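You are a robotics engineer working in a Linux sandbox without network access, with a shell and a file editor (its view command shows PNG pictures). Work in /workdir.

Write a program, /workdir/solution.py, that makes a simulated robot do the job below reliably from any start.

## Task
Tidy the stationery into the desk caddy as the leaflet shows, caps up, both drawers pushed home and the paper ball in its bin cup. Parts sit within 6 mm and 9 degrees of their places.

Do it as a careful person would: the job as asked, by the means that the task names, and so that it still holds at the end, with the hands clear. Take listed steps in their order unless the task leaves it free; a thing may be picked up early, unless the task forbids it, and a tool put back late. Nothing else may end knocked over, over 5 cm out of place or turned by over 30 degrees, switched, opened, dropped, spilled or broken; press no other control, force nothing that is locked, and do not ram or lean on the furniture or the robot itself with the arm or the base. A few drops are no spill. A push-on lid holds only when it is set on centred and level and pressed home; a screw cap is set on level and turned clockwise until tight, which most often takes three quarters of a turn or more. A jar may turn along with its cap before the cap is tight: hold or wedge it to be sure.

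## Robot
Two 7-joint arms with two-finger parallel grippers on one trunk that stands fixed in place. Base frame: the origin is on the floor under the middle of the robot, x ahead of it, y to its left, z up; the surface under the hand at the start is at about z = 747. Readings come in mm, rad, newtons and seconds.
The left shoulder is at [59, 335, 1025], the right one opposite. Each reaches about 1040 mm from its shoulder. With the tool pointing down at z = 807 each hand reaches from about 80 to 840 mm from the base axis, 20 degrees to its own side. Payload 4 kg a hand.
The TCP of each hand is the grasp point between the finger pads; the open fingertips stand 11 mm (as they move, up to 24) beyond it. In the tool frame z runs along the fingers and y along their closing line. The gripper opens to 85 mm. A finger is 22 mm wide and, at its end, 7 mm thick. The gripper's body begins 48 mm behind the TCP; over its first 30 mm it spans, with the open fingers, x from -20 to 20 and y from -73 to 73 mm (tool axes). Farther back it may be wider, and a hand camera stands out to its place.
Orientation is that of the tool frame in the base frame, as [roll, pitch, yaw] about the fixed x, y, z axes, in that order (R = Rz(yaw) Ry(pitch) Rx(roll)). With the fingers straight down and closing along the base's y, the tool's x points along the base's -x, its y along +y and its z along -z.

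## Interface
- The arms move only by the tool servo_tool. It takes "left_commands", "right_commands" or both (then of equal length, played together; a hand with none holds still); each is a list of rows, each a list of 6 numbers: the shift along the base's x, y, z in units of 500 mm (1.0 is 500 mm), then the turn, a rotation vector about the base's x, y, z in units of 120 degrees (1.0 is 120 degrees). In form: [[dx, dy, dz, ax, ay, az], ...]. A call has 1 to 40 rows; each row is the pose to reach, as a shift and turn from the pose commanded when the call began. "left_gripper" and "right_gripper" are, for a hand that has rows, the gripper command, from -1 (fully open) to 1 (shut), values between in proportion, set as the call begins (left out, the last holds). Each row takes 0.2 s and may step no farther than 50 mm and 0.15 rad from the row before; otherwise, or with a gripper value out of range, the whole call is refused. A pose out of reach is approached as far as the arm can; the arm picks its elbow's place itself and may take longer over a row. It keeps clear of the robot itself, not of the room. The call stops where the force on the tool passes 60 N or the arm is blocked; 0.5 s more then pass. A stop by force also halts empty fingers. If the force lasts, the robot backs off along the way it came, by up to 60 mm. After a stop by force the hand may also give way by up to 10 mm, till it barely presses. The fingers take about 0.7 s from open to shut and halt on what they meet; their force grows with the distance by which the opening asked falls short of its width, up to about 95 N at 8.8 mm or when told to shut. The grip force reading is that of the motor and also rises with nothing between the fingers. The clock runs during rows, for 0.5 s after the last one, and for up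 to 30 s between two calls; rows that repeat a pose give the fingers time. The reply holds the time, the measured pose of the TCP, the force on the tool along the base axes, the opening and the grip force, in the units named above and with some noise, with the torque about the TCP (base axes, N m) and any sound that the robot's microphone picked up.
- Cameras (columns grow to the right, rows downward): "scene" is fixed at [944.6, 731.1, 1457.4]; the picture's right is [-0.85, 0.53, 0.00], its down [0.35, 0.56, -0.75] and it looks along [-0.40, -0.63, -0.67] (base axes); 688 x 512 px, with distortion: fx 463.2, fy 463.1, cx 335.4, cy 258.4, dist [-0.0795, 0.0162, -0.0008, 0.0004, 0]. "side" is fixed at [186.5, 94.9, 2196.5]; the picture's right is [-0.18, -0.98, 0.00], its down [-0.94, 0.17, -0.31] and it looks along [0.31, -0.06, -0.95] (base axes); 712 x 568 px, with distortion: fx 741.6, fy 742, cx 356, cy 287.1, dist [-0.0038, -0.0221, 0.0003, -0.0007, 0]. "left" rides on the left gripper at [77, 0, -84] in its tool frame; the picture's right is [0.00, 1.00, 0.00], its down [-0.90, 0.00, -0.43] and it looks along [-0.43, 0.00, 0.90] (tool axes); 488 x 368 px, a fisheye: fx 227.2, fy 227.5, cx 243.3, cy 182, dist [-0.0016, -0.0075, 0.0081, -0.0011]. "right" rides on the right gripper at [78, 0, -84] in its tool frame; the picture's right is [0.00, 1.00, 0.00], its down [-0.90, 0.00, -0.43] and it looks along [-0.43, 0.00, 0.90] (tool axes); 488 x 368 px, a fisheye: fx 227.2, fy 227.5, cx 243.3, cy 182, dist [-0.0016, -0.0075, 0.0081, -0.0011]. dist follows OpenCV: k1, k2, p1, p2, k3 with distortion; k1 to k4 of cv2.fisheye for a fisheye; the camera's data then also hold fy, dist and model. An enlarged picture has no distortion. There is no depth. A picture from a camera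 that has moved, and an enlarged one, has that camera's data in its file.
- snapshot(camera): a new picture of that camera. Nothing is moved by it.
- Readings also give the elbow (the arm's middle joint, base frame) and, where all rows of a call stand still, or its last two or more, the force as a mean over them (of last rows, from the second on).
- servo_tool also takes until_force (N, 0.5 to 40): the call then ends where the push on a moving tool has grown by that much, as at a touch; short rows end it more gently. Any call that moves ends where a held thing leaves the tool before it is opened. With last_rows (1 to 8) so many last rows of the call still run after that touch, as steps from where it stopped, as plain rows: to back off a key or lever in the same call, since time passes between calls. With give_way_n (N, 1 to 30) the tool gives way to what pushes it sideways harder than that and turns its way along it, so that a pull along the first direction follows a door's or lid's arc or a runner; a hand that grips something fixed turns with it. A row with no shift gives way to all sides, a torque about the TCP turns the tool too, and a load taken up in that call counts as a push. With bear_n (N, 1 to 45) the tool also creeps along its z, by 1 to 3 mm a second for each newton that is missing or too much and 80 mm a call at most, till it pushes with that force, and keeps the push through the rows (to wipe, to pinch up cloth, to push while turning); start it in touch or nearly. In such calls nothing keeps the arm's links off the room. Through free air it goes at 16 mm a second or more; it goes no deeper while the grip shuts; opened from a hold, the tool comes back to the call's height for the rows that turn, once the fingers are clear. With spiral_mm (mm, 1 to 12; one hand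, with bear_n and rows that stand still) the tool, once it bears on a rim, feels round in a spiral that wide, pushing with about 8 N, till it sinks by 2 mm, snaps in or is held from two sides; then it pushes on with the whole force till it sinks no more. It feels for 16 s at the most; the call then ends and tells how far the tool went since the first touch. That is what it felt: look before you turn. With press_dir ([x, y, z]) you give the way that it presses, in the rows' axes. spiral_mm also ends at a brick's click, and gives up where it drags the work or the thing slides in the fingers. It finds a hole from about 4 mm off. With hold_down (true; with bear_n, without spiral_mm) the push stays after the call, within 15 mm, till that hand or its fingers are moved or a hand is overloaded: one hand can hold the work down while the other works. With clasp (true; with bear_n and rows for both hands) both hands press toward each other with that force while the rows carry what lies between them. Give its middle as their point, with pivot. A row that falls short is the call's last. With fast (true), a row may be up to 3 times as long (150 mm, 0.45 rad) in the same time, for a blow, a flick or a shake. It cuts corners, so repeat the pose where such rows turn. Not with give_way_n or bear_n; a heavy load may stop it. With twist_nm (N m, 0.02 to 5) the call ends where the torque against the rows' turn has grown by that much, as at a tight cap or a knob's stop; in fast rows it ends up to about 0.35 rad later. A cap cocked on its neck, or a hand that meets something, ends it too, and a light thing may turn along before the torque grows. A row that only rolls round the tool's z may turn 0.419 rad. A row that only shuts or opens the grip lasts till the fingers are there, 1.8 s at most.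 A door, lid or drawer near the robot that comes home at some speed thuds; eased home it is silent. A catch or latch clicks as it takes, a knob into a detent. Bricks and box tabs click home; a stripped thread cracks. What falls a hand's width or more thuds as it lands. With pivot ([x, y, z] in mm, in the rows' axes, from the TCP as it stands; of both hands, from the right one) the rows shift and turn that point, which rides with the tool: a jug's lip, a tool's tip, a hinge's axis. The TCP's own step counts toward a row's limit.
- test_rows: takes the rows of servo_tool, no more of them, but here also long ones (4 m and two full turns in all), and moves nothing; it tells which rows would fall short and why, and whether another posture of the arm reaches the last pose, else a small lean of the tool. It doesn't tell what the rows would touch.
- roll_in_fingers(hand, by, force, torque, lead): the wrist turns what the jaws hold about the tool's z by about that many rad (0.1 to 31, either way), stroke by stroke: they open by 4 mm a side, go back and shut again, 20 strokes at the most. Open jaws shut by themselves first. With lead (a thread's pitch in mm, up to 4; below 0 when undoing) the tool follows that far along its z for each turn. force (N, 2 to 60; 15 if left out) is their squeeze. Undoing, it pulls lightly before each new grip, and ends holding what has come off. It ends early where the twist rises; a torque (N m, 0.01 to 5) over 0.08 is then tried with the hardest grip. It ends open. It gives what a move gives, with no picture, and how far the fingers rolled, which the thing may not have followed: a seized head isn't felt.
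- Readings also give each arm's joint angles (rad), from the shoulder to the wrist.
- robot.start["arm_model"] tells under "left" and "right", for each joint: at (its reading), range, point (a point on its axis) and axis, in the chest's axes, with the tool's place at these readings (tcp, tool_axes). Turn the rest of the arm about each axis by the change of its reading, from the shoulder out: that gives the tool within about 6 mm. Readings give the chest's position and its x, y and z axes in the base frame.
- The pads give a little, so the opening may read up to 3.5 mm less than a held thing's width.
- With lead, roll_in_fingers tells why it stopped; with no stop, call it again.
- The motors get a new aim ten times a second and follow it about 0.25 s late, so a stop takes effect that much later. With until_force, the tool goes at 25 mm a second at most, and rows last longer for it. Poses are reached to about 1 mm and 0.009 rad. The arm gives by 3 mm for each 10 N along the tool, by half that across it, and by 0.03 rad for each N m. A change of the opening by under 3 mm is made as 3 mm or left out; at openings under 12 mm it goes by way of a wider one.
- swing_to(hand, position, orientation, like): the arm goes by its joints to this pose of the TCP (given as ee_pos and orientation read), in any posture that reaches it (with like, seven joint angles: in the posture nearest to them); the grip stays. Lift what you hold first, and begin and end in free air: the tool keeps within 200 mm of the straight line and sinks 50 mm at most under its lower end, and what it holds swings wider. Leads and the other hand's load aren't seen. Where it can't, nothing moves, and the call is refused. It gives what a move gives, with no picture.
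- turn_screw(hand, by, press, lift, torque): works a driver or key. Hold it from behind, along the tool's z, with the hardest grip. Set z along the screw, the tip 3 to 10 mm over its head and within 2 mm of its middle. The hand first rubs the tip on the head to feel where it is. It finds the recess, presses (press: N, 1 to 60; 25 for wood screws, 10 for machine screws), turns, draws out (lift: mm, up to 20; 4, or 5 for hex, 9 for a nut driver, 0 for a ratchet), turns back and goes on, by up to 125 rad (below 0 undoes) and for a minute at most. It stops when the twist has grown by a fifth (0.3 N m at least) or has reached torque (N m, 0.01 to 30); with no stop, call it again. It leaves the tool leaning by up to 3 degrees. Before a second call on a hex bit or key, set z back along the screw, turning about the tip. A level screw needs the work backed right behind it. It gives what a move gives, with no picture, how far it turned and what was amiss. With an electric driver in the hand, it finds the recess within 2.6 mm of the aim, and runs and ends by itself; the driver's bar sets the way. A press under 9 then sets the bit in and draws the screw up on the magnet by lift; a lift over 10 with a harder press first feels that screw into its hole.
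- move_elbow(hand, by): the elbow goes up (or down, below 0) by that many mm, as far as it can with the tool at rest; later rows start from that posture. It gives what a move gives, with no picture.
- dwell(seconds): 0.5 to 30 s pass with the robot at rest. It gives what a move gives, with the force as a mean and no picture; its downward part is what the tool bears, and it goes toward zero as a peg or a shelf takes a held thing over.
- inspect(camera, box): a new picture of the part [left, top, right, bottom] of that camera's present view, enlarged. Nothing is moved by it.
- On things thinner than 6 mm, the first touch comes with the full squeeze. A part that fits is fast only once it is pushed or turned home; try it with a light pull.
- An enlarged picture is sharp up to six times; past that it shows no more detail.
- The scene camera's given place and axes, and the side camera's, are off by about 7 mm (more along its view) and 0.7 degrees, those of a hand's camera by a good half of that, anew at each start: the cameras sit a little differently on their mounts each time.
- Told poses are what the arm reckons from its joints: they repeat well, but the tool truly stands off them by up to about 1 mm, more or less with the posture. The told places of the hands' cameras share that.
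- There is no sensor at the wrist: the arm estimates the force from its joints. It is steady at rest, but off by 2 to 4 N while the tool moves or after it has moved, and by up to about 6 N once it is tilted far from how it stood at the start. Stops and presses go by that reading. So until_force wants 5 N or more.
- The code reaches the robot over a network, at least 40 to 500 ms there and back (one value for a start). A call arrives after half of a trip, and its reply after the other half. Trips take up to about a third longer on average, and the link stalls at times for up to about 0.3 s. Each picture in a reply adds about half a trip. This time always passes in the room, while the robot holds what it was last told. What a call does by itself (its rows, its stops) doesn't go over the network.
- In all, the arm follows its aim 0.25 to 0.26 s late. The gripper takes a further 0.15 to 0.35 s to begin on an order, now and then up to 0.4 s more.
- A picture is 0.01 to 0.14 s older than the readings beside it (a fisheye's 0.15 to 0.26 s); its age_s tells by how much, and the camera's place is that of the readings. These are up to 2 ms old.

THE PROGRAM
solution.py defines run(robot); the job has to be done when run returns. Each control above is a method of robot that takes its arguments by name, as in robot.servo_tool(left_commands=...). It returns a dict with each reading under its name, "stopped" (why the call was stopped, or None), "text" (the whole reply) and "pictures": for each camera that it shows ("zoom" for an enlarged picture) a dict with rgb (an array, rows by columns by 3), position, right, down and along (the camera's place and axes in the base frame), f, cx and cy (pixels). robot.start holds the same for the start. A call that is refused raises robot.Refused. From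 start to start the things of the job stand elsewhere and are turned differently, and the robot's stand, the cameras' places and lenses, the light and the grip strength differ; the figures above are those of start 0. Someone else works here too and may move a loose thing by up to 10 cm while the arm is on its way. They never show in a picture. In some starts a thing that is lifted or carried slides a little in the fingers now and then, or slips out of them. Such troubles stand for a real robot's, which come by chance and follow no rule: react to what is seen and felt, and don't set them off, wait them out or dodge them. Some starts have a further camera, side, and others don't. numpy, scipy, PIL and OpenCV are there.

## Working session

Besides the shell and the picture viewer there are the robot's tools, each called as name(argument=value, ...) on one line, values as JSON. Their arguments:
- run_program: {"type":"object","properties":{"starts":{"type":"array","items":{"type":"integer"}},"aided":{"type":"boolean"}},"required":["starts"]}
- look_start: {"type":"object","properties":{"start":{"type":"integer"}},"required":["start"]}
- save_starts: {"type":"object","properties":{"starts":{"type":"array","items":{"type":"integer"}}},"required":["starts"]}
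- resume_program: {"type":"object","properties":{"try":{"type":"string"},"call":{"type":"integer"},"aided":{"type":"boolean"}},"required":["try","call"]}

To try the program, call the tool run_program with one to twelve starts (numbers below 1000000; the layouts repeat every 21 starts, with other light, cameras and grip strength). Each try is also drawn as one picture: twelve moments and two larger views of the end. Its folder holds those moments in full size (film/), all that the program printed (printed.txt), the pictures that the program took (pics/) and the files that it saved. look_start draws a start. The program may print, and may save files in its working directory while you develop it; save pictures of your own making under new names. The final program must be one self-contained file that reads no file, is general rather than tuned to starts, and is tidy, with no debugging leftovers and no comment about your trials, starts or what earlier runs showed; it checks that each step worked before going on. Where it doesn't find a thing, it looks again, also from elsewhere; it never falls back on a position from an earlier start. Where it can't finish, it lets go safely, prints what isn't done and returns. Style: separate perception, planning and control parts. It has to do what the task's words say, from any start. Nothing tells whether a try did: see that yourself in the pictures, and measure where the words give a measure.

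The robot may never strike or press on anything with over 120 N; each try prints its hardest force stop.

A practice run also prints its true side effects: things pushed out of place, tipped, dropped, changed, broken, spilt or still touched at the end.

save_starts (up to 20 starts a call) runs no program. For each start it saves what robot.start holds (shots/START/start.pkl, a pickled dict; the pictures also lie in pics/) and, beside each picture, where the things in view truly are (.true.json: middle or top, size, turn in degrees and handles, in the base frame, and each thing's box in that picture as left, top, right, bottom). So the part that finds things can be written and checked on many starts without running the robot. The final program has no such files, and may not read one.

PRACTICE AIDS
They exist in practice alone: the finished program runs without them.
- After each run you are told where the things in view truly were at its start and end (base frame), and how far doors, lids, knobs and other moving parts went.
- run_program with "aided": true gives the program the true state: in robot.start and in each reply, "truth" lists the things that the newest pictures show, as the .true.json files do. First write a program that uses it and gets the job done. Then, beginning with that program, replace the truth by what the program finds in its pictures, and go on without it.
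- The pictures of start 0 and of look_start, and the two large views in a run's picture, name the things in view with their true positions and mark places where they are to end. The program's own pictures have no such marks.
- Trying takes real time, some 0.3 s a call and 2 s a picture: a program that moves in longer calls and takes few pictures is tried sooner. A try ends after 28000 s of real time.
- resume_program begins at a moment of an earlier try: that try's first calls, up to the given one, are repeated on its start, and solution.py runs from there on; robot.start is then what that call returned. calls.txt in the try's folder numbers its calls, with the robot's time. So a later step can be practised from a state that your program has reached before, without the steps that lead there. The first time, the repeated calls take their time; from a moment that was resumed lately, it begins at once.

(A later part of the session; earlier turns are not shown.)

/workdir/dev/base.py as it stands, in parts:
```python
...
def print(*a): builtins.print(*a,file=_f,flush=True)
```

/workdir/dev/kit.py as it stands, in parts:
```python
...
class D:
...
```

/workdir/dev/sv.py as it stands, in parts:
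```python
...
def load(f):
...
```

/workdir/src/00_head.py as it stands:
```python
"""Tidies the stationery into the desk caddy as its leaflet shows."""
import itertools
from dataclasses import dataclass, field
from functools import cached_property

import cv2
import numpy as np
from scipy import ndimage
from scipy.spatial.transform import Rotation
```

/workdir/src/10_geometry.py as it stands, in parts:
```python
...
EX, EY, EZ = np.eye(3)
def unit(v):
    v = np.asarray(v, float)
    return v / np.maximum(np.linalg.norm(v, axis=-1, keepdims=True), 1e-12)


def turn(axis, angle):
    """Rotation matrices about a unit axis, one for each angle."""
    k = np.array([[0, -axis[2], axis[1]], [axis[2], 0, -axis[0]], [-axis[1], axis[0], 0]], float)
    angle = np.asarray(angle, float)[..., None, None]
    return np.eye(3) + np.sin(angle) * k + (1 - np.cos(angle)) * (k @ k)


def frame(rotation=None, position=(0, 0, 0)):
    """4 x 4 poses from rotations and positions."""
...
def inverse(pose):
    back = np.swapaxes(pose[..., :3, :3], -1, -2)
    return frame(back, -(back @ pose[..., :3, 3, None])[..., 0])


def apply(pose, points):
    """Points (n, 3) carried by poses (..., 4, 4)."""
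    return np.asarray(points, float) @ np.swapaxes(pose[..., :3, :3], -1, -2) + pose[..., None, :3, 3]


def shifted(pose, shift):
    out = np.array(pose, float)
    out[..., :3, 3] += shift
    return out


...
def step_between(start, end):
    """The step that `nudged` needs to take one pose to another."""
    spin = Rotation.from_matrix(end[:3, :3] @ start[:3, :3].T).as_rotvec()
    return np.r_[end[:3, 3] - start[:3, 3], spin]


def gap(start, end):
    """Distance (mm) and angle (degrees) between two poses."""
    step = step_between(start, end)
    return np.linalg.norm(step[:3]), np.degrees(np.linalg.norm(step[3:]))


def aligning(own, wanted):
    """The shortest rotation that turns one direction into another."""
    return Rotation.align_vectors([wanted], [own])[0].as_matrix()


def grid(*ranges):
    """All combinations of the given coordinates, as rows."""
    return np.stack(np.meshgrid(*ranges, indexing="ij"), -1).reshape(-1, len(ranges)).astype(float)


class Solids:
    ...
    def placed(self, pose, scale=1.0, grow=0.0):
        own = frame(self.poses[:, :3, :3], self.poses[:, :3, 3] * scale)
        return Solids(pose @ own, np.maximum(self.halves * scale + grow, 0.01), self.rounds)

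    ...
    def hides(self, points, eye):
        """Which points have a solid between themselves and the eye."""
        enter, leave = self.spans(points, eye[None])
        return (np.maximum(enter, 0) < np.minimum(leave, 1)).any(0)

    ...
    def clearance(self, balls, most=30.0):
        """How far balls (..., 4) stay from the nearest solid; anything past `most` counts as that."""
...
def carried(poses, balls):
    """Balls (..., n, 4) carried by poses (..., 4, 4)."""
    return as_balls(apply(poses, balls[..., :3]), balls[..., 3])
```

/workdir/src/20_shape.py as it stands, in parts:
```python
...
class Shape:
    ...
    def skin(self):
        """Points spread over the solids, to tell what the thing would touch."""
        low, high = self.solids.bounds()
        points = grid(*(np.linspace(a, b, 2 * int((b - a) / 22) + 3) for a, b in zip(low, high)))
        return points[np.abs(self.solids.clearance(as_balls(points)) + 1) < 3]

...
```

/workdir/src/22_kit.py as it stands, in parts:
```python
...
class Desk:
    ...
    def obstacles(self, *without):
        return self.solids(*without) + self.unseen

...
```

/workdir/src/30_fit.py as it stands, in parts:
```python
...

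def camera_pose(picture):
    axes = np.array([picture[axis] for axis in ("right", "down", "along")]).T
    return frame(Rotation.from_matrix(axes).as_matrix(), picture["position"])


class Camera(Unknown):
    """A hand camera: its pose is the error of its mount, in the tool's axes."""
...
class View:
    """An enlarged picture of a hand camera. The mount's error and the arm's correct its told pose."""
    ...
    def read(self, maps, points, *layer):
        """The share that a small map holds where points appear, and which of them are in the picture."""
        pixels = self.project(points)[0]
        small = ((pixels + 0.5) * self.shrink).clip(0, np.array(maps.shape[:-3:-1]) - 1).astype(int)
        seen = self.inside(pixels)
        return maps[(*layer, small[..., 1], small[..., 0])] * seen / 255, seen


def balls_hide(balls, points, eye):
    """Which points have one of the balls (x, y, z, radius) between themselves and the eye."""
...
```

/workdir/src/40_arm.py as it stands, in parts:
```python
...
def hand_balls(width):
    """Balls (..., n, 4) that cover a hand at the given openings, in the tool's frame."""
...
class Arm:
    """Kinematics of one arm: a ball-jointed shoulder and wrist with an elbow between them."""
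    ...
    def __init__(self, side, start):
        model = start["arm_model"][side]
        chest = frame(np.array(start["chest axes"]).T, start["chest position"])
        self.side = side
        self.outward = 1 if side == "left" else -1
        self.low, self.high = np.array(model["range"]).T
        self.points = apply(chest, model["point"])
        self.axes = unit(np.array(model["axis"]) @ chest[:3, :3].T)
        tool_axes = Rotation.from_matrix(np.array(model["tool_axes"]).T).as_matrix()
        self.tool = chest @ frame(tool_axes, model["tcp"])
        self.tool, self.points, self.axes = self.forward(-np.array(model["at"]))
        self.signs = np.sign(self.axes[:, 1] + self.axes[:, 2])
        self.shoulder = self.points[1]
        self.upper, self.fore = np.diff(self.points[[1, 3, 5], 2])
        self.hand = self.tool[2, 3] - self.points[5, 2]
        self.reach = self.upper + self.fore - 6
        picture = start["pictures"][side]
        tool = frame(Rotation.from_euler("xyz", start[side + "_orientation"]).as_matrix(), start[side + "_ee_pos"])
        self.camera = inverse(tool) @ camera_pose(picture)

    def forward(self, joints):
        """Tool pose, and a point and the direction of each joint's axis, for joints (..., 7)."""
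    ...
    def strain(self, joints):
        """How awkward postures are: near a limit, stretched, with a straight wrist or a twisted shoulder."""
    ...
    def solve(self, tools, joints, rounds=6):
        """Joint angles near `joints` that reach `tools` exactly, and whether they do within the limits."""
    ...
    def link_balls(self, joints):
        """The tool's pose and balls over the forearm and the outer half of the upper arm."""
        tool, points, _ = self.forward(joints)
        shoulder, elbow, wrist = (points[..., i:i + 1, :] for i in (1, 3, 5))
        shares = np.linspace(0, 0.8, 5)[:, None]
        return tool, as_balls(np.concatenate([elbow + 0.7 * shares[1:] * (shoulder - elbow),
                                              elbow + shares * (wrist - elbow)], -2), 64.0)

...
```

```bash
cd /workdir && cat dev/x_survey.py dev/kit.py dev/sv.py dev/tr.py dev/t_plan.py dev/t_search.py dev/lib.py
```

```text
def run(robot):
    d=D(robot); seen=[]
    UP=np.diag([1.,-1,-1])
    def station(h,x,y,tilt):
        R=turn(EY,-np.radians(tilt))@UP
        return frame(R,np.array([x,y,1230.])-R@np.array([77,0,-84]))
    def shot(h,box,tag):
        r=robot.inspect(camera=h,box=box)
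        d.views.append(dict(hand=h,pic=r['pictures']['zoom'],tool={k:d.pose(k) for k in d.arms},q={k:d.q(k) for k in d.arms},tag=tag,truth=r.get('truth')))
        return r.get('truth')
    def swing(h,T):
        a=d.arms[h]; J,c=a.postures(T[None]); d.swing(h,T,int(np.argmin(c[0,:6])))
    swing('right',station('right',480,-470,15))
    for h,sg in(('left',1),('right',-1)):
        for x,y,t in((480,470,15),(480,280,15),(480,90,15),(720,90,28),(720,280,28),(720,470,28)):
            swing(h,station(h,x,sg*y,t)); d.last=robot.dwell(seconds=0.5)
            T=shot(h,[144,10,344,210],'tile')
            tile=d.views[-1]['pic']
            for t_ in T:
                c=np.array(t_['centre'])
                if 'leaflet' in t_['name']:
                    if x>600 and y==280:
                        a=np.radians(t_['yaw']); ex=np.array([np.cos(a),np.sin(a),0]); ey=np.cross(EZ,ex)
                        d.zoom(h,c+ex*100-ey*45-[0,0,70],110,'leaflet'); d.views[-1]['q']={k:d.q(k) for k in d.arms}
                    continue
                l=np.array([tile['right'],tile['down'],tile['along']])@(c-tile['position']); u=np.array([tile['cx'],tile['cy']])+tile['f']*l[:2]/l[2]
                if (u>30).all() and (u<458).all() and 'flap' not in t_['name']:
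                    d.zoom(h,c,max(45,0.62*np.linalg.norm(t_['size'])),t_['name']); d.views[-1]['q']={k:d.q(k) for k in d.arms}; d.views[-1]['at']=c
        swing(h,station(h,480,sg*470,15))
    d.save()
import pickle, time, builtins
_f=open('log.txt','w')
def log(*a): builtins.print(*a,file=_f,flush=True)
np.set_printoptions(precision=3,suppress=True,linewidth=160)
DOWN=np.diag([-1.,1,-1])
class D:
    def __init__(s,robot):
        s.r=robot; s.last=robot.start; s.views=[]
        s.arms={h:Arm(h,robot.start) for h in('left','right')}
    def pose(s,h): return frame(Rotation.from_euler('xyz',s.last[h+'_orientation']).as_matrix(),s.last[h+'_ee_pos'])
    def q(s,h): return np.array(s.last[h+'_joint angles'])
    def swing(s,h,T,idx=None):
        a=s.arms[h]; J,c=a.postures(T[None]); J,c=J[0],c[0]
        c=c+0.05*np.sum((J-s.q(h))**2,-1)
        k=np.argmin(c) if idx is None else idx
        if not np.isfinite(c[k]): log('unreachable',T[:3,3]); return False
        q,ok=a.solve(T,J[k]); t=time.time(); t0=s.last['time_s']; q0=s.q(h)
        try: s.last=s.r.swing_to(hand=h,position=T[:3,3].tolist(),orientation=Rotation.from_matrix(T[:3,:3]).as_euler('xyz').tolist(),like=q.tolist())
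        except s.r.Refused as e: log('refused',e,q0,q); return False
        log('swing',h,ok,'dq',round(np.abs(q-q0).max(),2),'qerr',round(np.abs(s.q(h)-q).max(),3),'err',step_between(T,s.pose(h)),s.last['stopped'],'sim',round(s.last['time_s']-t0,1),'rt',round(time.time()-t,1))
        return True
    def line(s,h,T,step=30,hold=1,grip=None,quiet=False,**kw):
        d=step_between(s.pose(h),T); n=int(max(np.linalg.norm(d[:3])/step,np.linalg.norm(d[3:])/0.13))+1
        rows=[list(np.r_[d[:3]/500,d[3:]/np.radians(120)]*min(i/n,1)) for i in range(1,n+1+hold)]
        a={h+'_commands':rows}; q0=s.q(h)
        if grip is not None: a[h+'_gripper']=grip
        s.last=s.r.servo_tool(**a,**kw)
        if not quiet: log('line',h,'err',step_between(T,s.pose(h)),s.last['stopped'],'dq',s.q(h)-q0,'F',s.last[h+'_wrist_force'],'w',s.last[h+'_gripper_width'],s.last[h+'_finger_force'])
    def grip(s,h,g,n=1):
        s.last=s.r.servo_tool(**{h+'_commands':[[0]*6]*n,h+'_gripper':g}); log('grip',g,s.last[h+'_gripper_width'],s.last[h+'_finger_force'],s.last['time_s'])
    def zoom(s,h,P,rad,tag=''):
        T=s.pose(h); c=apply(inverse(T),[P])[0]-[77,0,-84]
        c=np.array([c[1],-.9*c[0]-.43*c[2],-.43*c[0]+.9*c[2]])
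        r=np.hypot(c[0],c[1]); t=np.arctan2(r,c[2]); u=np.array([243.3,182])+227.2*t*c[:2]/r; k=227*rad/np.linalg.norm(c)
        b=[max(0,u[0]-k),max(0,u[1]-k),min(488,u[0]+k),min(368,u[1]+k)]
        r=s.r.inspect(camera=h,box=[int(x) for x in b])
        s.views.append(dict(hand=h,pic=r['pictures']['zoom'],tool={k:s.pose(k) for k in s.arms},width={k:s.last[k+'_gripper_width'] for k in s.arms},tag=tag,truth=r.get('truth')))
    def viewpose(s,P,dist,az,tilt,flip=False):
        R=turn(EZ,az)@turn(EY,-(tilt-0.2))@DOWN
        if flip: R=turn(EZ,az)@turn(EY,-(tilt+0.2))@turn(EZ,np.pi)@DOWN
        cam=np.array(P)-R@unit([-.2,0,.98])*dist
        return frame(R,cam-R@np.array([77,0,-84]))
    def save(s): pickle.dump(s.views,open('views.pkl','wb'))
exec(open('/workdir/dev/lib.py').read())
from sheet import sheet
SURVEYS=sorted(glob.glob('/workdir/runs/01[01]_start*/views.pkl'))
KINDS={k.name:k for st in leaflet_steps() for k in st}; KINDS['caddy']=Kind('caddy',caddy_shape())
def survey_truth(V):
    seen=[]
    for v in V:
        for t in v['truth'] or []:
            if not any(u['name']==t['name'] and u['centre']==t['centre'] for u in seen): seen.append(t)
    return seen
NAMES={'desk caddy':'caddy','pocket punch':'punch','pocket stapler':'stapler','sticky tape':'tape'}
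def true_things(T):
    c=[t for t in T if t['name']=='desk caddy'][0]; s=c['size'][0]/263.5
    Z=np.mean([t['foot_top_z'][0] for t in T if t['name'] in('pocket punch','pocket stapler','memo block','staple box')]); out={}
    dr=sorted([t for t in T if t['name']=='clip drawer'],key=lambda t:t['centre'][1])
    mk=sorted([t for t in T if t['name']=='board marker'],key=lambda t:t['yaw'])
    for t in T:
        if 'leaflet' in t['name'] or 'flap' in t['name']: continue
        n=NAMES.get(t['name'],t['name']); R=turn(EZ,np.radians(t['yaw'])); p=np.r_[t['centre'][:2],Z]
        if n=='clip drawer': n='black drawer' if t is dr[0] else 'grey drawer'
        if n=='caddy': p=p-R[:,0]*42*s+[0,0,t['centre'][2]-48.2*s-Z]
        if n=='board marker':
            n='green marker' if t is mk[0] else 'orange marker'; R=R@turn(EX,-np.pi/2); p=p+EZ*8.3*s-R[:,2]*63.4*s
        out[n]=Thing(KINDS[n],frame(R,p),s)
    return out,Z,s

def load(f):
    V=pickle.load(open(f,'rb')); T=survey_truth(V); th,Z,s=true_things(T)
    cams={h:Camera() for h in('left','right')}
    for v in V: v['v']=View(v['pic'],v['tool'][v['hand']],cams[v['hand']],NOBALLS,500)
    tiles=[v['v'] for v in V if v['tag']=='tile']
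    for h,c in cams.items(): c.white=np.median(np.concatenate([v.image[::8,::8].reshape(-1,3) for v in tiles if v.camera is c]),0)
    L=[t for t in T if 'leaflet' in t['name']][0]
    return V,th,Z,s,cams,tiles,L
import json,glob,pickle,sys
def truth(s):
    seen=[]
    for f in sorted(glob.glob(f'/workdir/shots/{s}/pics/*.true.json')):
        for t in json.load(open(f))['things']:
            if not any(u['name']==t['name'] and u['centre']==t['centre'] for u in seen): seen.append(t)
    return seen
if __name__=='__main__':
  for s in map(int,sys.argv[1:]):
    d=pickle.load(open(f'/workdir/shots/{s}/start.pkl','rb'))
    print('start',s,list(d['pictures']),d['left_ee_pos'],d['right_ee_pos'], d['pictures']['scene']['position'])
    for t in sorted(truth(s),key=lambda t:t['name']): print('  ',t['name'],t['centre'],t['size'],t['yaw'],t['tilt'],t['foot_top_z'], {k:v for k,v in t.items() if k not in('name','centre','size','yaw','tilt','foot_top_z','box')} or '')
exec(open('/workdir/dev/sv.py').read())
from tr import truth
def world(n):
    T=truth(n); st=pickle.load(open(f'/workdir/shots/{n}/start.pkl','rb')); th,Z,s=true_things(T)
    d=Desk(); d.level=Z
    for t in [d.caddy]+d.parts:
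        u=th.get(t.kind.name)
        if u is not None: t.pose,t.scale,t.known=u.pose,s,True
    f=f'/workdir/runs/011_start{n+42}/views.pkl'
    L=[t for t in (survey_truth(pickle.load(open(f,'rb'))) if os.path.exists(f) else T) if 'leaflet' in t['name']]
    if L:
        L=L[0]; R=turn(EZ,np.radians(L['yaw'])); w=L['size'][0]/2+20
        d.leaflet=block((-w,-10,-180),(w,340,4)).placed(frame(R@turn(EX,np.radians(60)),np.r_[L['centre'][:2],Z]-R[:,1]*L['size'][1]/2))
    d.fence()
    return d,{h:Arm(h,st) for h in('left','right')}
def desc(r): return f"{r.side[0]}{np.degrees(np.arccos(-r.tool[2,2])):.0f}/w{r.width:.0f}"
if __name__=='__main__':
  for n in map(int,sys.argv[1:]):
    d,arms=world(n); P=Planner(arms,d); line=f'{n}:'
    for p in d.parts:
        if not p.known: continue
        t=time.time(); G=P.grips(p); t1=time.time()
        R,c=P.plan(p,P.seats(p)); tag=''
        if R is None:
            R,c=P.plan(p,P.seats(p),ignored=[q for q in d.parts if not q.seated]); tag='*'
        if n==0: print(p.kind.name,len(G.costs),round(t1-t,1),np.percentile(G.costs,[0,50]),len(p.shape.skin))
        line+=f" {p.kind.name[:5]}{tag} {c:.1f} "+('>'.join(desc(r) for r in R) if R else '')+f' ({time.time()-t1:.0f}s);'
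        p.pose=d.seat(p); p.seated=True
    print(line,flush=True)
exec(open('/workdir/dev/sv.py').read())
def flat(t): return doubt([5,5,.7],[.2,.2,6])
for f in SURVEYS[int(sys.argv[1]):int(sys.argv[2])]:
    V,th,Z,s,cams,tiles,L=load(f); t0=time.time()
    leaf=find_leaflet(tiles,750); lo,hi=(300,-720),(980,700)
    c=Thing(KINDS['caddy']); P=sightings(c,tiles,leaf,lo,hi,750,[EZ]); res=[]
    for p in P[:3]:
        g=Thing(c.kind,p); vs=[v for v in tiles if v.shows(g.middle[None],leaf)[0]]
        fit([g],vs,{g:doubt(10,[.5,.5,3],.03)}|{v.error:doubt(2,.3) for v in vs},leaf,reaches=(8,5,3,1.5)); res.append((grade(g,vs,leaf),g))
        for v in vs: v.error=Unknown()
    c=max(res,key=lambda r:r[0])[1]
    print(f[-12:-10],'caddy',[round(r[0],2) for r in res],np.round(gap(c.pose,th['caddy'].pose),1),round(c.scale/s,3),round(time.time()-t0,1))
    big=[t for n,t in th.items() if n in('caddy','punch','memo block','staple box','stapler')]
    fit(big,tiles,{m:doubt(3,.4) for m in cams.values()},leaf,reaches=(6,4,2,1.5))
    others=leaf+th['caddy'].solids(1); line=''
    for n in ['punch','stapler','memo block','staple box','paste stick','green marker','orange marker','black drawer','tape','grey drawer','correction fluid','paper ball']:
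        t=Thing(KINDS[n],None,s); t0=time.time()
        P=sightings(t,tiles,others,lo,hi,Z,t.kind.ups[:1]); res=[]; t1=time.time()-t0
        for p in P:
            g=Thing(t.kind,p,s); vs=best_views(g.middle,tiles,others,4)
            fit([g],vs,{g:flat(g)},others,reaches=(4,2,1.2)); d,a=likeness_gap(g,g.pose,th[n].pose); res.append((grade(g,vs,others),d,a,g))
        good=[r for r in res if r[1]<5 and r[2]<12]; bad=[r for r in res if r[1]>25]; fl=[r for r in res if r[1]<25 and r[2]>12]
        m=lambda x:f'{max(r[0] for r in x):.2f}'[1:] if x else '---'
        line+=f" {n[:5]} {m(good)}/{m(fl)}/{m(bad)} {t1:.0f}s"
        if res: others=others+max(res,key=lambda r:r[0])[3].solids(1)
    print('  ',line,flush=True)
import sys,glob,pickle,os,time
sys.path.insert(0,'/workdir/dev')
_parts=sorted(glob.glob('/workdir/src/*.py'))
for _p in _parts: exec(compile(open(_p).read(),_p,'exec'))
np.set_printoptions(precision=2,suppress=True,linewidth=170)
def draw(view,things,others=Solids(),k=1,gain=True):
    im=view.image[:,:,::-1].copy()
    if gain: im=255*(im/np.percentile(im,99.5)).clip(0,1)**0.7
    im=cv2.resize(im.astype(np.uint8),None,fx=k,fy=k,interpolation=cv2.INTER_CUBIC)
    for t in things:
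        m=Match(t,view,sum((u.solids(1.0) for u in things if u is not t),others),3)
        if not len(m.points): continue
        near=(m.strength*np.exp(-0.5*(m.offsets/np.maximum(1,.45*m.fineness)[:,None])**2)).max(1)
        for p,n in zip(m.pixels,near): cv2.circle(im,tuple(int(round(x*16)) for x in (p+.5)*k-.5),14,(0,255,0) if n>0.4 else (0,0,255),-1,cv2.LINE_AA,4)
    return im
def fitdims(build,x0,things,views,doubts,prior=2.0,rounds=(3,2,1.2,.8,.5,.5),free=None):
    """alternate pose fits and Gauss-Newton on the shape's dimensions (dict name->value)"""
    x=dict(x0); names=[n for n in x if free is None or n in free]
    cols={};count=len(names)
    for u,d in doubts.items(): cols[u]=slice(count,count+d.shape[1]); count+=d.shape[1]
    change=np.zeros(count)
    for reach in rounds:
      for it in range(3):
        sh=build(x); alts=[build({**x,n:x[n]+1e-4}) for n in names]
        N=np.eye(count); b=-change.copy()
        for t in things:
          t.shape=sh
          for v in views:
            w=max(.7,.5*reach*v.focal/v.project(t.pose[:3,3])[1]); m=Match(t,v,Solids(),2.5*w)
            if len(m.points)<4: continue
            world,miss,wt=m.pull(w); g=m.gradient(world); rows=np.zeros((len(world),count))
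            for u,blk in _effects(m,world):
                if u in doubts: rows[:,cols[u]]=blk@doubts[u]
            for i,a in enumerate(alts):
                if len(a.edges)!=len(sh.edges): continue
                t.shape=a; p=outline(t,v.pose[:3,3])[0][m.index]; t.shape=sh
                rows[:,i]=np.sum(g*((p-m.points)@t.pose[:3,:3].T*t.scale),1)/1e-4*prior
            wt=wt/(0.5+w**2+(0.4*m.fineness)**2); N+=rows.T@(rows*wt[:,None]); b+=rows.T@(wt*miss)
        st=np.linalg.solve(N,b); change+=st
        for i,n in enumerate(names): x[n]+=st[i]*prior
        for u,d in doubts.items():
            mv=d@st[cols[u]]; u.pose,u.scale=nudged(u.pose,mv[:6]),u.scale*(1+mv[6])
    for t in things: t.shape=build(x)
    sd=np.sqrt(np.diag(np.linalg.inv(N)))[:len(names)]*prior
    print(' '.join(f'{n}={x[n]:.2f}'+(f'(±{e:.1f})' if e>0.15 else '') for n,e in zip(names,sd)))
    return x
class T0(Unknown):
    def __init__(s,shape,pose,scale): Unknown.__init__(s,pose,scale); s.shape=shape
    def solids(s,grow=0.): return s.shape.solids.placed(s.pose,s.scale,grow)
NOBALLS=np.zeros((0,4))
```

View /workdir/start0/pics/000_scene.png

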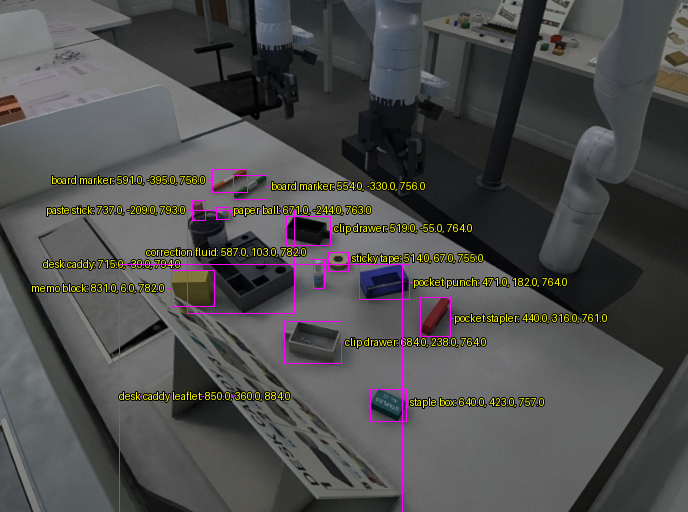

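```bash
cd /workdir && ls my runs pics | head -100; ls runs/011_start44 runs/011_start44/pics | head -30
```

```text
my:
a.png
b.png
c.png
cal7.pkl
scenes0.png
scenes1.png
scenes2.png

pics:

runs:
002_start1
004_start1
005_start1
006_start0
006_start10
006_start11
006_start12
006_start2
006_start3
006_start4
006_start5
006_start6
006_start7
006_start8
006_start9
007_start7
008_start7
009_start42
010_start42
011_start44
011_start45
011_start46
011_start47
011_start55
011_start56
011_start57
011_start58
011_start59
011_start60
011_start61
011_start62
runs/011_start44:
calls.txt
film
film.png
log.txt
pics
printed.txt
solution.py
views.pkl

runs/011_start44/pics:
000_left.json
000_left.png
000_right.json
000_right.png
000_scene.json
000_scene.png
000_side.json
000_side.png
006_zoom.json
006_zoom.png
007_zoom.json
007_zoom.png
008_zoom.json
008_zoom.png
012_zoom.json
012_zoom.png
013_zoom.json
013_zoom.png
014_zoom.json
```

```bash
cd /workdir && cat > /tmp/l.py <<'E'
import pickle,cv2,numpy as np
V=pickle.load(open('runs/011_start44/views.pkl','rb'))
print([v['tag'] for v in V])
L=[v['pic']['rgb'] for v in V if v['tag']=='leaflet'][:1]+[v['pic']['rgb'] for v in V if v['tag']=='desk caddy'][:2]
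im=np.hstack(L).astype(float); im=(255*(im/np.percentile(im,99.5)).clip(0,1)**.7).astype(np.uint8)
cv2.imwrite('my/a.png',im[:,:,::-1])
E
python3 /tmp/l.py
```

```text
['tile', 'pocket stapler', 'staple box', 'tile', 'pocket punch', 'pocket stapler', 'staple box', 'clip drawer', 'tile', 'pocket punch', 'correction fluid', 'clip drawer', 'clip drawer', 'tile', 'sticky tape', 'staple box', 'tile', 'sticky tape', 'staple box', 'tile', 'staple box', 'tile', 'memo block', 'paste stick', 'board marker', 'board marker', 'paper ball', 'tile', 'desk caddy', 'memo block', 'correction fluid', 'board marker', 'board marker', 'clip drawer', 'paper ball', 'tile', 'desk caddy', 'correction fluid', 'board marker', 'clip drawer', 'clip drawer', 'tile', 'desk caddy', 'sticky tape', 'tile', 'desk caddy', 'memo block', 'tile', 'memo block']
```

View /workdir/my/a.png

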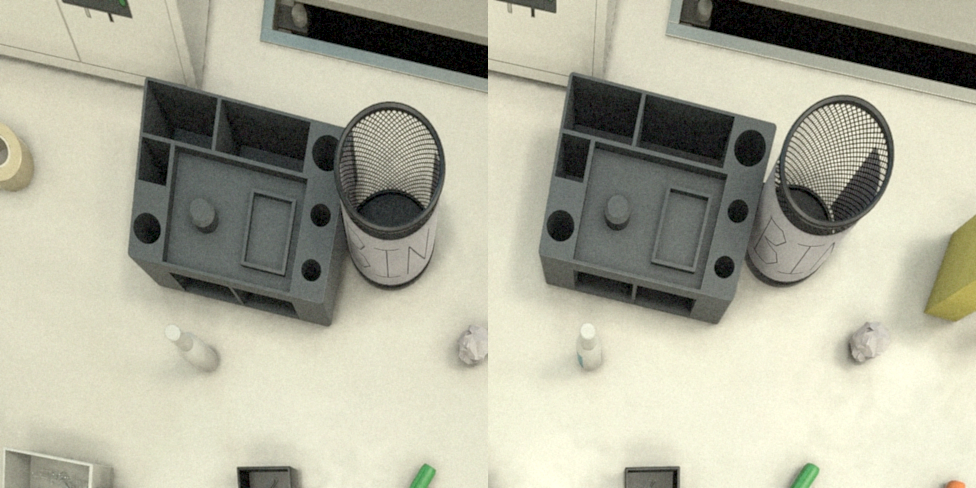

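```bash
cd /workdir && cat > /tmp/l.py <<'E'
import pickle,cv2,numpy as np,glob
L=[];D=[]
for f in sorted(glob.glob('runs/01[01]_*/views.pkl'))[:6]:
    V=pickle.load(open(f,'rb'))
    L+=[v['pic']['rgb'] for v in V if v['tag']=='leaflet'][:1]
    D+=[v['pic']['rgb'] for v in V if v['tag']=='clip drawer'][:2]
print(len(L))
def g(i): i=i.astype(float); return (255*(i/np.percentile(i,99.5)).clip(0,1)**.7).astype(np.uint8)
im=np.vstack([np.hstack([g(x) for x in L[:2]]),np.hstack([g(x) for x in D[:2]])])
cv2.imwrite('my/a.png',im[:,:,::-1])
E
python3 /tmp/l.py; ls runs/006_start0/pics | head -20
```

```text
4
000_left.json
000_left.png
000_right.json
000_right.png
000_scene.json
000_scene.png
000_side.json
000_side.png
003_left.json
003_left.png
006_left.json
006_left.png
007_zoom.json
007_zoom.png
008_left.json
008_left.png
009_zoom.json
009_zoom.png
010_left.json
010_left.png
```

View /workdir/my/a.png

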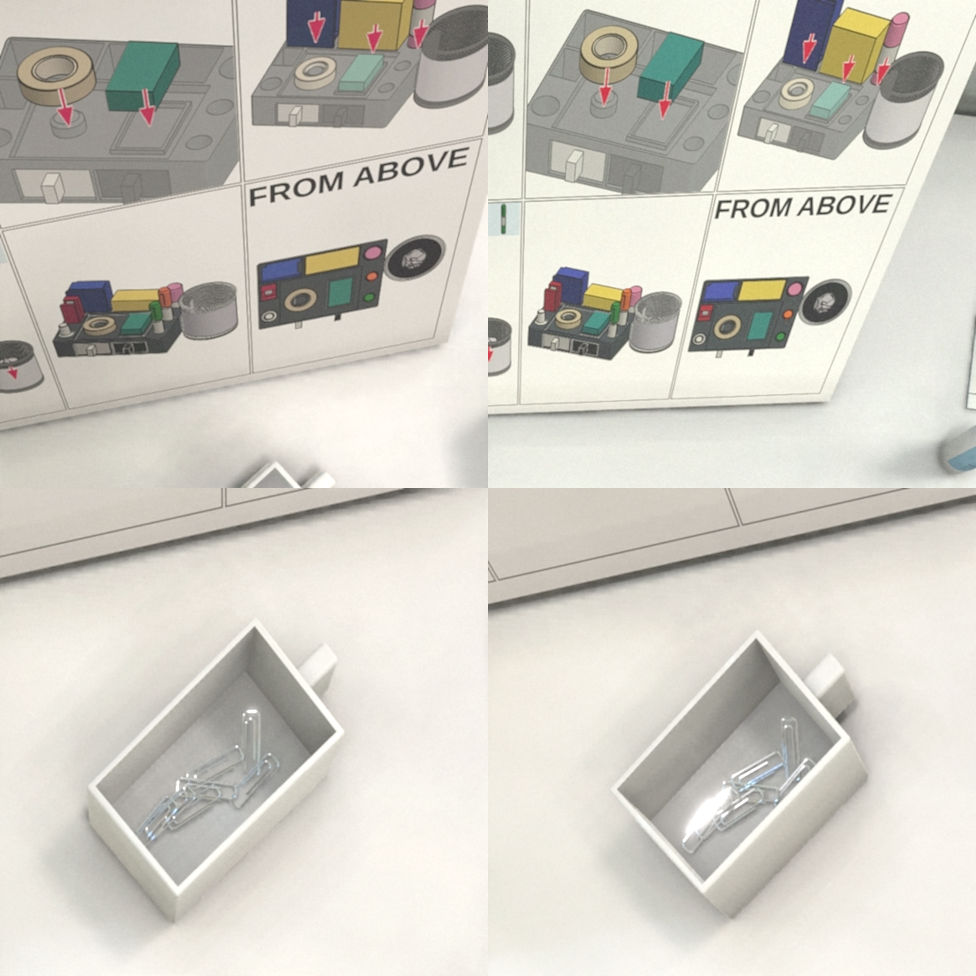

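```bash
cd /workdir && cat > src/46_route.py <<'E'
class Router:
    """Finds ways through free air, in joint space, for one arm and the balls that ride with its tool."""

    MARGIN = 20.0
    LEVERS = np.array([700, 750, 450, 550, 300, 380, 130])    # mm that the hand may move for a radian

    def __init__(self, arm, load, solids, level):
        self.arm, self.load, self.solids, self.level = arm, load, solids, level

    def _room(self, balls):
        return np.minimum(self.solids.clearance(balls, self.MARGIN + 1), balls[..., 2] - balls[..., 3] - self.level).min(-1)

    def room(self, joints):
        return self._room(self.arm.balls(joints, self.load))

    def hand_room(self, tools):
        return self._room(carried(tools, self.load))

    @classmethod
    def length(cls, first, second):
        return np.linalg.norm((second - first) * cls.LEVERS, axis=-1)

    def gate(self, tool):
        """The pose straight above the tool's at which free air begins, or as near to that as is safe."""
        rises = np.arange(0, 121, 10.0)
        rooms = self.hand_room(shifted(np.broadcast_to(tool, (len(rises), 4, 4)), rises[:, None] * EZ))
        passable = np.minimum.accumulate(rooms) > min(rooms[0], 3.0) - 0.5
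        return shifted(tool, rises[np.argmax(np.minimum(rooms, self.MARGIN) * passable - 0.02 * rises)] * EZ)

    def vias(self, start, goal, count, spread):
        """Postures in free air round the straight way, most of them higher and nearer to the shoulder."""
        rng = np.random.default_rng(count)
        joints = start + rng.uniform(-0.3, 1.3, (count, 1)).clip(0, 1) * (goal - start)
        joints += rng.normal(0, spread, joints.shape) * rng.random((count, 1))
        tools = self.arm.forward(joints)[0]
        inward = unit((self.arm.shoulder - tools[:, :3, 3]) * (1, 1, 0))
        shifts = rng.random((count, 1)) ** 2 * 200 * inward + rng.uniform(20, 260, (count, 1)) * EZ
        joints = self.arm.solve(shifted(tools, shifts), joints, 4)[0]
        joints = joints[np.isfinite(self.arm.strain(joints)) & (joints[:, 3] > 0.3)]
        return joints[self.room(joints) > self.MARGIN]

    def route(self, start, goal):
        """The postures to pass from start to goal, the goal last; None if no way is found."""
        ends = np.array([start, goal])
        end_rooms = self.room(ends)

        def free(first, second):
            joints = np.linspace(first, second, int(self.length(first, second) / 16) + 3)
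            near_ends = np.min(end_rooms - 1 + 0.1 * self.length(joints[:, None], ends), 1)
            need = np.minimum(near_ends, self.MARGIN - 1)
            return all(np.all(self.room(joints[pick]) > need[pick]) for pick in (slice(2, None, 5), slice(None)))

        if free(start, goal):
            return [goal]
        for count, spread in ((40, 0.1), (120, 0.9)):
            nodes = np.r_[ends, self.vias(start, goal, count, spread)]
            lengths = self.length(nodes[:, None], nodes) + 60
            known = np.zeros(lengths.shape, bool)
            for _ in range(3 * count):
                before = dijkstra(lengths, indices=1, return_predecessors=True)[1]
                if before[0] < 0:
                    break
                path = [0]
                while path[-1] != 1:
                    path.append(before[path[-1]])
                for a, b in zip(path, path[1:]):
                    if not known[a, b] and not free(nodes[a], nodes[b]):
                        lengths[a, b] = lengths[b, a] = np.inf
                        break
                    known[a, b] = known[b, a] = True
                else:
                    return list(nodes[path[1:]])
        return None


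SIGHT = turn(EY, np.radians(-6)) @ EZ     # the middle of what a hand camera sees past its fingers


def viewpoints(arm, centre, distances):
    """Tool poses (eyes, rolls, 4, 4) from which the arm's camera looks at a point, and those eyes."""
    azimuth, elevation, distance = grid(np.radians(np.arange(0, 360, 15)), np.radians((15, 28, 42, 58, 76)), distances).T
    axes = turn(EZ, azimuth) @ turn(EY, -np.pi / 2 - elevation)
    eyes = centre - distance[:, None] * axes[:, :, 2]
    axes = axes[:, None] @ turn(EZ, np.radians(np.arange(0, 360, 45))) @ aligning(SIGHT, EZ)
    return frame(axes, eyes[:, None] - axes @ arm.camera[:3, 3]), eyes


def unlike(views, centre):
    """A wish for sights (unit vectors from a point to an eye) that differ from those of earlier views."""
    earlier = np.reshape([unit(view.eye - centre) for view in views], (-1, 3))
    return lambda sights: 3 * np.clip(1 - np.arccos(np.abs(sights @ earlier.T).clip(0, 1)) / 1.1, 0, 1).max(1, initial=0)


def along_axis(axis, elevation):
    """A wish for sights from either end of a level axis, that many degrees above it."""
    level = unit(axis * (1, 1, 0))
    best = np.cos(np.radians(elevation)) * np.array([level, -level]) + np.sin(np.radians(elevation)) * EZ
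    return lambda sights: 5 * (1 - np.max(sights @ best.T, 1))
E
cat > src/60_hands.py <<'E'
# ======================================================================================
# Control
# ======================================================================================

SIDES = ("left", "right")
OTHER = dict(zip(SIDES, SIDES[::-1]))


class Setback(Exception):
    """A step didn't go as planned."""


class Hands:
    """The robot's arms, fingers and hand cameras."""

    def __init__(self, robot):
        self.robot, self.reading = robot, robot.start
        self.arms = {side: Arm(side, robot.start) for side in SIDES}
        self.cameras = {side: Camera() for side in SIDES}
        self.lenses = {side: robot.start["pictures"][side] for side in SIDES}
        self.settled = True

    def pose(self, side):
        return told_pose(self.reading, side)

    def joints(self, side):
        return np.array(self.reading[side + "_joint angles"])

    def width(self, side):
        return self.reading[side + "_gripper_width"]

    def pinch(self, side):
        return self.reading[side + "_finger_force"]

    def eye(self, side):
        return (self.pose(side) @ self.arms[side].camera)[:3, 3]

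    def balls(self, side):
        links = self.arms[side].link_balls(self.joints(side))[1]
        return np.r_[carried(self.pose(side), hand_balls(self.width(side))), links]

    def _command(self, control, **arguments):
        """Gives why the robot stopped short, if it did."""
        try:
            self.reading = control(**arguments)
        except self.robot.Refused as refusal:
            raise Setback(f"the robot refused a move: {refusal}") from None
        self.settled = False
        dev_reply(self, control, arguments)  #DEV
        return self.reading["stopped"]

    def swing(self, side, joints, tool):
        angles = Rotation.from_matrix(tool[:3, :3]).as_euler("xyz")
        return self._command(self.robot.swing_to, hand=side, position=tool[:3, 3].tolist(),
                             orientation=angles.tolist(), like=joints.tolist())

    def line(self, side, target, pace=15.0, force=None):
        """Moves the tool straight to a pose by `pace` mm a row, ending at a push of `force` N if one is given."""
        step = step_between(self.pose(side), target)
        count = min(int(max(np.linalg.norm(step[:3]), 150 * np.linalg.norm(step[3:])) / pace) + 1, 40)
        rows = np.linspace(0, 1, count + 1)[1:, None] * step / np.repeat([500, np.radians(120)], 3)
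        guard = {"until_force": force} if force else {}
        return self._command(self.robot.servo_tool, **{side + "_commands": rows.tolist()}, **guard)

    def grip(self, side, width):
        command = float(np.clip(1 - width / 42.5, -1, 1))
        return self._command(self.robot.servo_tool, **{side + "_commands": [[0.0] * 6], side + "_gripper": command})

    def pixels(self, side, points):
        """Where points appear in the whole fisheye picture."""
        lens = self.lenses[side]
        x, y, z = apply(inverse(self.pose(side) @ self.arms[side].camera), points).T
        angle = np.arctan2(np.hypot(x, y), z)
        return lens["f"] * angle[:, None] * unit(np.c_[x, y]) + (lens["cx"], lens["cy"])

    def in_sight(self, side, points):
        pixels = self.pixels(side, points)
        middle = np.array(self.lenses[side]["rgb"].shape[1::-1]) / 2
        return np.all(np.abs(pixels - middle) < np.minimum(middle - 4, 200), 1)

    def picture(self, side, points):
        """An enlarged view of the points from where the hand is."""
        if not self.settled:
            self._command(self.robot.dwell, seconds=0.5)
            self.settled = True
        size = np.array(self.lenses[side]["rgb"].shape[1::-1])
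        pixels = self.pixels(side, points).clip(np.maximum(size / 2 - 200, 0), np.minimum(size / 2 + 200, size))
        half = np.clip(np.ptp(pixels, axis=0).max() / 2 + 4, 38, size.min() / 2 - 10)
        middle = ((pixels.min(0) + pixels.max(0)) / 2).clip(half, size - half)
        reply = self.robot.inspect(camera=side, box=[int(edge) for edge in (*(middle - half), *(middle + half))])
        balls = np.concatenate([self.balls(each) for each in SIDES])
        distance = np.linalg.norm(np.mean(points, 0) - self.eye(side))
        view = View(reply["pictures"]["zoom"], self.pose(side), self.cameras[side], balls, distance)
        dev_picture(view, reply)  #DEV
        return view


@dataclass
class Hold:
    """A part in a hand, with its pose in the tool's frame."""
    side: str
    part: Thing
    inside: np.ndarray
    width: float


class Mover:
    """Moves the hands clear of the things on the desk and of each other, and keeps track of what is held."""

    STRIDE = 0.9    # rad of a joint in one swing, so that the arm keeps to the planned way

    def __init__(self, hands, desk):
        self.hands, self.desk = hands, desk
        self.hold = None

    def holds(self, side):
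        return self.hold is not None and self.hold.side == side

    def router(self, side, apart=0.0):
        """A router for one arm that keeps `apart` mm further off the other one; None leaves that one out."""
        hands, load, away = self.hands, hand_balls(self.hands.width(side)), []
        if self.holds(side):
            load, away = np.r_[load, self.hold.part.skin(self.hold.inside)], [self.hold.part]
        solids = self.desk.obstacles(*away)
        if apart is not None:
            other = OTHER[side]
            solids += hands.arms[other].solids(hands.joints(other), hands.width(other)).placed(np.eye(4), 1, apart)
        return Router(hands.arms[side], load, solids, self.desk.level)

    def _moved(self, side, stopped, expected=False):
        """Follows up a move: the held part rides along, unless it has left the fingers."""
        if self.holds(side):
            part = self.hold.part
            part.pose = self.hands.pose(side) @ self.hold.inside
            if self.hands.pinch(side) < HOLDING:
                self.hold, part.known = None, False
                raise Setback(f"the {part.kind.name} slipped out of the fingers")
        if stopped and not expected:
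            raise Setback(f"the {side} arm was stopped: {stopped}")
        return stopped

    def line(self, side, target, pace=15.0, force=None, within=1.5):
        """Moves straight to a pose and makes good what is missed of it; gives whether a touch ended the move."""
        for _ in range(3):
            if self._moved(side, self.hands.line(side, target, pace, force), force is not None):
                return True
            distance, angle = gap(self.hands.pose(side), target)
            if distance + 2 * angle < within:
                break
        if distance + 2 * angle > within + 3:
            raise Setback(f"the {side} hand fell {distance:.0f} mm short")
        return False

    def rise(self, side):
        """Lifts the hand into free air."""
        gate = self.router(side).gate(self.hands.pose(side))
        if gap(gate, self.hands.pose(side))[0] > 1:
            self.line(side, gate, within=4)

    def follow(self, side, route, tool):
        """Swings through the postures of a route that ends with the tool at a pose."""
        arm = self.hands.arms[side]
        for via in route:
            start = self.hands.joints(side)
            postures = np.linspace(start, via, int(np.abs(via - start).max() / self.STRIDE) + 2)[1:]
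            poses = arm.forward(postures)[0]
            if via is route[-1]:
                poses[-1] = tool
            for joints, pose in zip(postures, poses):
                self._moved(side, self.hands.swing(side, joints, pose))

    def travel(self, side, tools, joints, apart=0.0, tries=3):
        """Goes to the first of some tool poses, each with a rough posture, that it finds a way to."""
        self.rise(side)
        router = self.router(side)
        joints, exact = self.hands.arms[side].solve(tools, joints)
        rooms = self.router(side, apart).room(joints)
        roomy = rooms > np.minimum(self.router(side, None).hand_room(tools) - 1, Router.MARGIN - 5)
        for i in np.flatnonzero(exact & roomy)[:tries]:
            route = router.route(self.hands.joints(side), joints[i])
            if route:
                self.follow(side, route, tools[i])
                return True
        return False

    def go(self, side, poses):
        """Goes to the first of the tool poses, in a posture from which straight moves lead through the others."""
        arm = self.hands.arms[side]
        gate = self.router(side, None).gate(poses[0])
        joints, costs = arm.postures(np.array([gate, *poses]))
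        links = self.router(side, None).solids.clearance(arm.link_balls(joints)[1], 20).min((0, 2))
        costs = np.r_[costs[:1].clip(0, 6), costs[1:]].max(0) + 0.5 * np.ptp(joints, axis=0).max(-1) ** 2
        costs += Router.length(self.hands.joints(side), joints[0]) / 2500 + 0.1 * (20 - links)
        order = np.argsort(costs)[:np.count_nonzero(costs < costs.min() + 2.5)]
        gates = np.broadcast_to(gate, (len(order), 4, 4))
        if not len(order) or not self.travel(side, gates[:1], joints[0, order[:1]], 60):
            if not self.holds(OTHER[side]):
                self.park(OTHER[side], gate)
            if not len(order) or not self.travel(side, gates, joints[0, order]):
                raise Setback(f"no way for the {side} hand")
        if gap(gate, poses[0])[0] > 1:
            self.line(side, poses[0])

    def park(self, side, busy=None):
        """Takes a hand up and out to its own side, away from a tool pose where the other one will work."""
        arm = self.hands.arms[side]
        places = grid((260, 360, 460), arm.outward * np.array([330, 450, 560]), self.desk.level + np.array([330, 450]))
        tools = frame(np.diag([1.0, -1, -1]), places)
        joints, costs = arm.postures(tools)
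        costs += Router.length(self.hands.joints(side), joints) / 2500
        if busy is not None:
            costs += np.clip(600 - np.linalg.norm(places[:, :2] - busy[:2, 3], axis=1), 0, None)[:, None] / 40
        place, posture = np.unravel_index(np.argsort(costs, None)[:np.count_nonzero(np.isfinite(costs))], costs.shape)
        if not self.travel(side, tools[place], joints[place, posture]):
            raise Setback(f"no way to park the {side} hand")

    def face(self, points, wish, sides, distances, staying=0.0):
        """Brings the camera of one of the hands to see the points; gives its side.

        `wish` rates sights from the points to an eye; `staying` is what it costs to look from where a hand is.
        """
        hands, centre, options = self.hands, (points.min(0) + points.max(0)) / 2, []
        solids = self.desk.solids(grow=-2.5)

        def merit(side, eyes, own):
            balls = np.concatenate([hands.balls(each) for each in SIDES if own or each != side])
            hidden = [np.mean(solids.hides(points, eye) | balls_hide(balls, points, eye)) for eye in eyes]
            return 5 * np.array(hidden) + np.linalg.norm(eyes - centre, axis=1) / 220 + wish(unit(eyes - centre))

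        for side in sides:
            arm = hands.arms[side]
            stay = merit(side, hands.eye(side)[None], True)[0] + 9 * np.mean(~hands.in_sight(side, points))
            options.append((stay + staying, side, None, None))
            tools, eyes = viewpoints(arm, centre, distances)
            joints, costs = arm.postures(tools.reshape(-1, 4, 4))
            costs = 0.5 * costs + Router.length(hands.joints(side), joints) / 1300 + 0.5
            useful = np.isfinite(costs).reshape(len(eyes), -1).any(1)
            merits = np.full(len(eyes), np.inf)
            merits[useful] = merit(side, eyes[useful], False)
            costs += np.repeat(merits, tools.shape[1])[:, None]
            best = np.argsort(costs, None)[:min(700, np.count_nonzero(np.isfinite(costs)))]
            pose, posture = np.unravel_index(best, costs.shape)
            roomy = self.router(side, 35).room(joints[pose, posture]) > Router.MARGIN
            options += [(costs[i, j], side, tools.reshape(-1, 4, 4)[i], joints[i, j])
                        for i, j in zip(pose[roomy][:12], posture[roomy])]
        for _, side, tool, joints in sorted(options, key=lambda option: option[0]):
            if tool is None or self.travel(side, tool[None], joints[None]):
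                return side
E
python3 - <<'E'
import re
p='/workdir/src/00_head.py'; s=open(p).read()
s=s.replace("from scipy.spatial.transform","from scipy.sparse.csgraph import dijkstra\nfrom scipy.spatial.transform"); open(p,'w').write(s)
p='/workdir/src/40_arm.py'; s=open(p).read()
s=s.replace('''        picture = start["pictures"][side]
        tool = frame(Rotation.from_euler("xyz", start[side + "_orientation"]).as_matrix(), start[side + "_ee_pos"])
        self.camera = inverse(tool) @ camera_pose(picture)
''','''        self.camera = inverse(told_pose(start, side)) @ camera_pose(start["pictures"][side])
''')
open(p,'w').write(s)
p='/workdir/src/30_fit.py'; s=open(p).read()
s=s.replace('''def camera_pose(picture):''','''def told_pose(reading, side):
    return frame(Rotation.from_euler("xyz", reading[side + "_orientation"]).as_matrix(), reading[side + "_ee_pos"])


def camera_pose(picture):''')
open(p,'w').write(s)
E
python3 - <<'E'
import pickle
st=pickle.load(open('/workdir/shots/0/start.pkl','rb'))
print({k:(v if k not in('pictures','arm_model','text') else '..') for k,v in st.items()})
print({k:(v if k!='rgb' else v.shape) for k,v in st['pictures']['left'].items()})
V=pickle.load(open('/workdir/runs/011_start44/views.pkl','rb'))
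print(V[0]['truth'][:3]); print({k:(v if k!='rgb' else v.shape) for k,v in V[0]['pic'].items()})
E
head -20 runs/011_start44/calls.txt
```

```text
{'stopped': None, 'text': '..', 'time_s': 0.0, 'left_ee_pos': [504.2, 203.0, 1047.1], 'left_orientation': [3.14, 0.0, -3.14], 'left_wrist_force': [0.0, 0.0, 0.0], 'left_torque': [0.0, 0.0, 0.0], 'left_gripper_width': 85.2, 'left_finger_force': 0.1, 'left_joint angles': [-0.155, 0.457, -0.691, 1.372, 0.291, 1.412, 2.611], 'left_elbow': [239.1, 365.0, 1404.1], 'right_ee_pos': [504.1, -203.2, 1021.7], 'right_orientation': [3.14, 0.002, -3.14], 'right_wrist_force': [0.0, 0.0, 0.0], 'right_torque': [0.0, 0.0, 0.0], 'right_gripper_width': 85.2, 'right_finger_force': 0.0, 'right_joint angles': [-0.335, 0.588, -1.049, 1.431, 0.51, 1.41, 2.423], 'right_elbow': [274.0, -413.0, 1378.1], 'chest position': [0.0, -0.0, 1024.8], 'chest axes': [[1.0, 0.0003, 0.0], [-0.0003, 1.0, 0.0], [0.0, 0.0, 1.0]], 'pictures': '..', 'arm_model': '..'}
{'position': array([ 428.1,  203.8, 1131.9]), 'right': array([-0.0032,  1.    ,  0.0026]), 'down': array([0.9023, 0.0018, 0.4309]), 'along': array([ 0.4309,  0.0037, -0.9023]), 'f': 227.2, 'cx': 243.3, 'cy': 182.0, 'fy': 227.5, 'dist': array([-0.0016, -0.0075,  0.0081, -0.0011]), 'model': 'fisheye', 'age_s': 0.229, 'rgb': (368, 488, 3)}
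[{'name': 'desk caddy', 'centre': [753.0, -181.0, 795.0], 'size': [266.0, 140.0, 98.0], 'yaw': -103.0, 'tilt': 0, 'foot_top_z': [746.0, 844.0]}, {'name': 'pocket punch', 'centre': [628.0, 209.0, 764.0], 'size': [101.0, 56.0, 35.0], 'yaw': -156.0, 'tilt': 0, 'foot_top_z': [746.0, 782.0]}, {'name': 'pocket stapler', 'centre': [584.0, 365.0, 761.0], 'size': [95.0, 21.0, 29.0], 'yaw': 3.0, 'tilt': 0, 'foot_top_z': [746.0, 776.0]}]
{'position': array([ 479.2,  468.7, 1231. ]), 'right': array([-0.0045, -1.    , -0.002 ]), 'down': array([-0.9831,  0.004 ,  0.1828]), 'along': array([-0.1828,  0.0028, -0.9831]), 'f': 403.6, 'cx': 241.7, 'cy': 427.0, 'age_s': 0.187, 'rgb': (488, 488, 3)}
1 9.5 s swing_to
2 16.6 s swing_to
3 17.9 s dwell
4 18.3 s inspect
5 18.8 s inspect
6 19.4 s inspect
7 25.5 s swing_to
8 26.9 s dwell
9 27.3 s inspect
10 27.9 s inspect
11 28.4 s inspect
12 29.1 s inspect
13 29.6 s inspect
14 34.1 s swing_to
15 35.5 s dwell
16 35.9 s inspect
17 36.5 s inspect
18 37.0 s inspect
19 37.6 s inspect
20 38.1 s inspect
```

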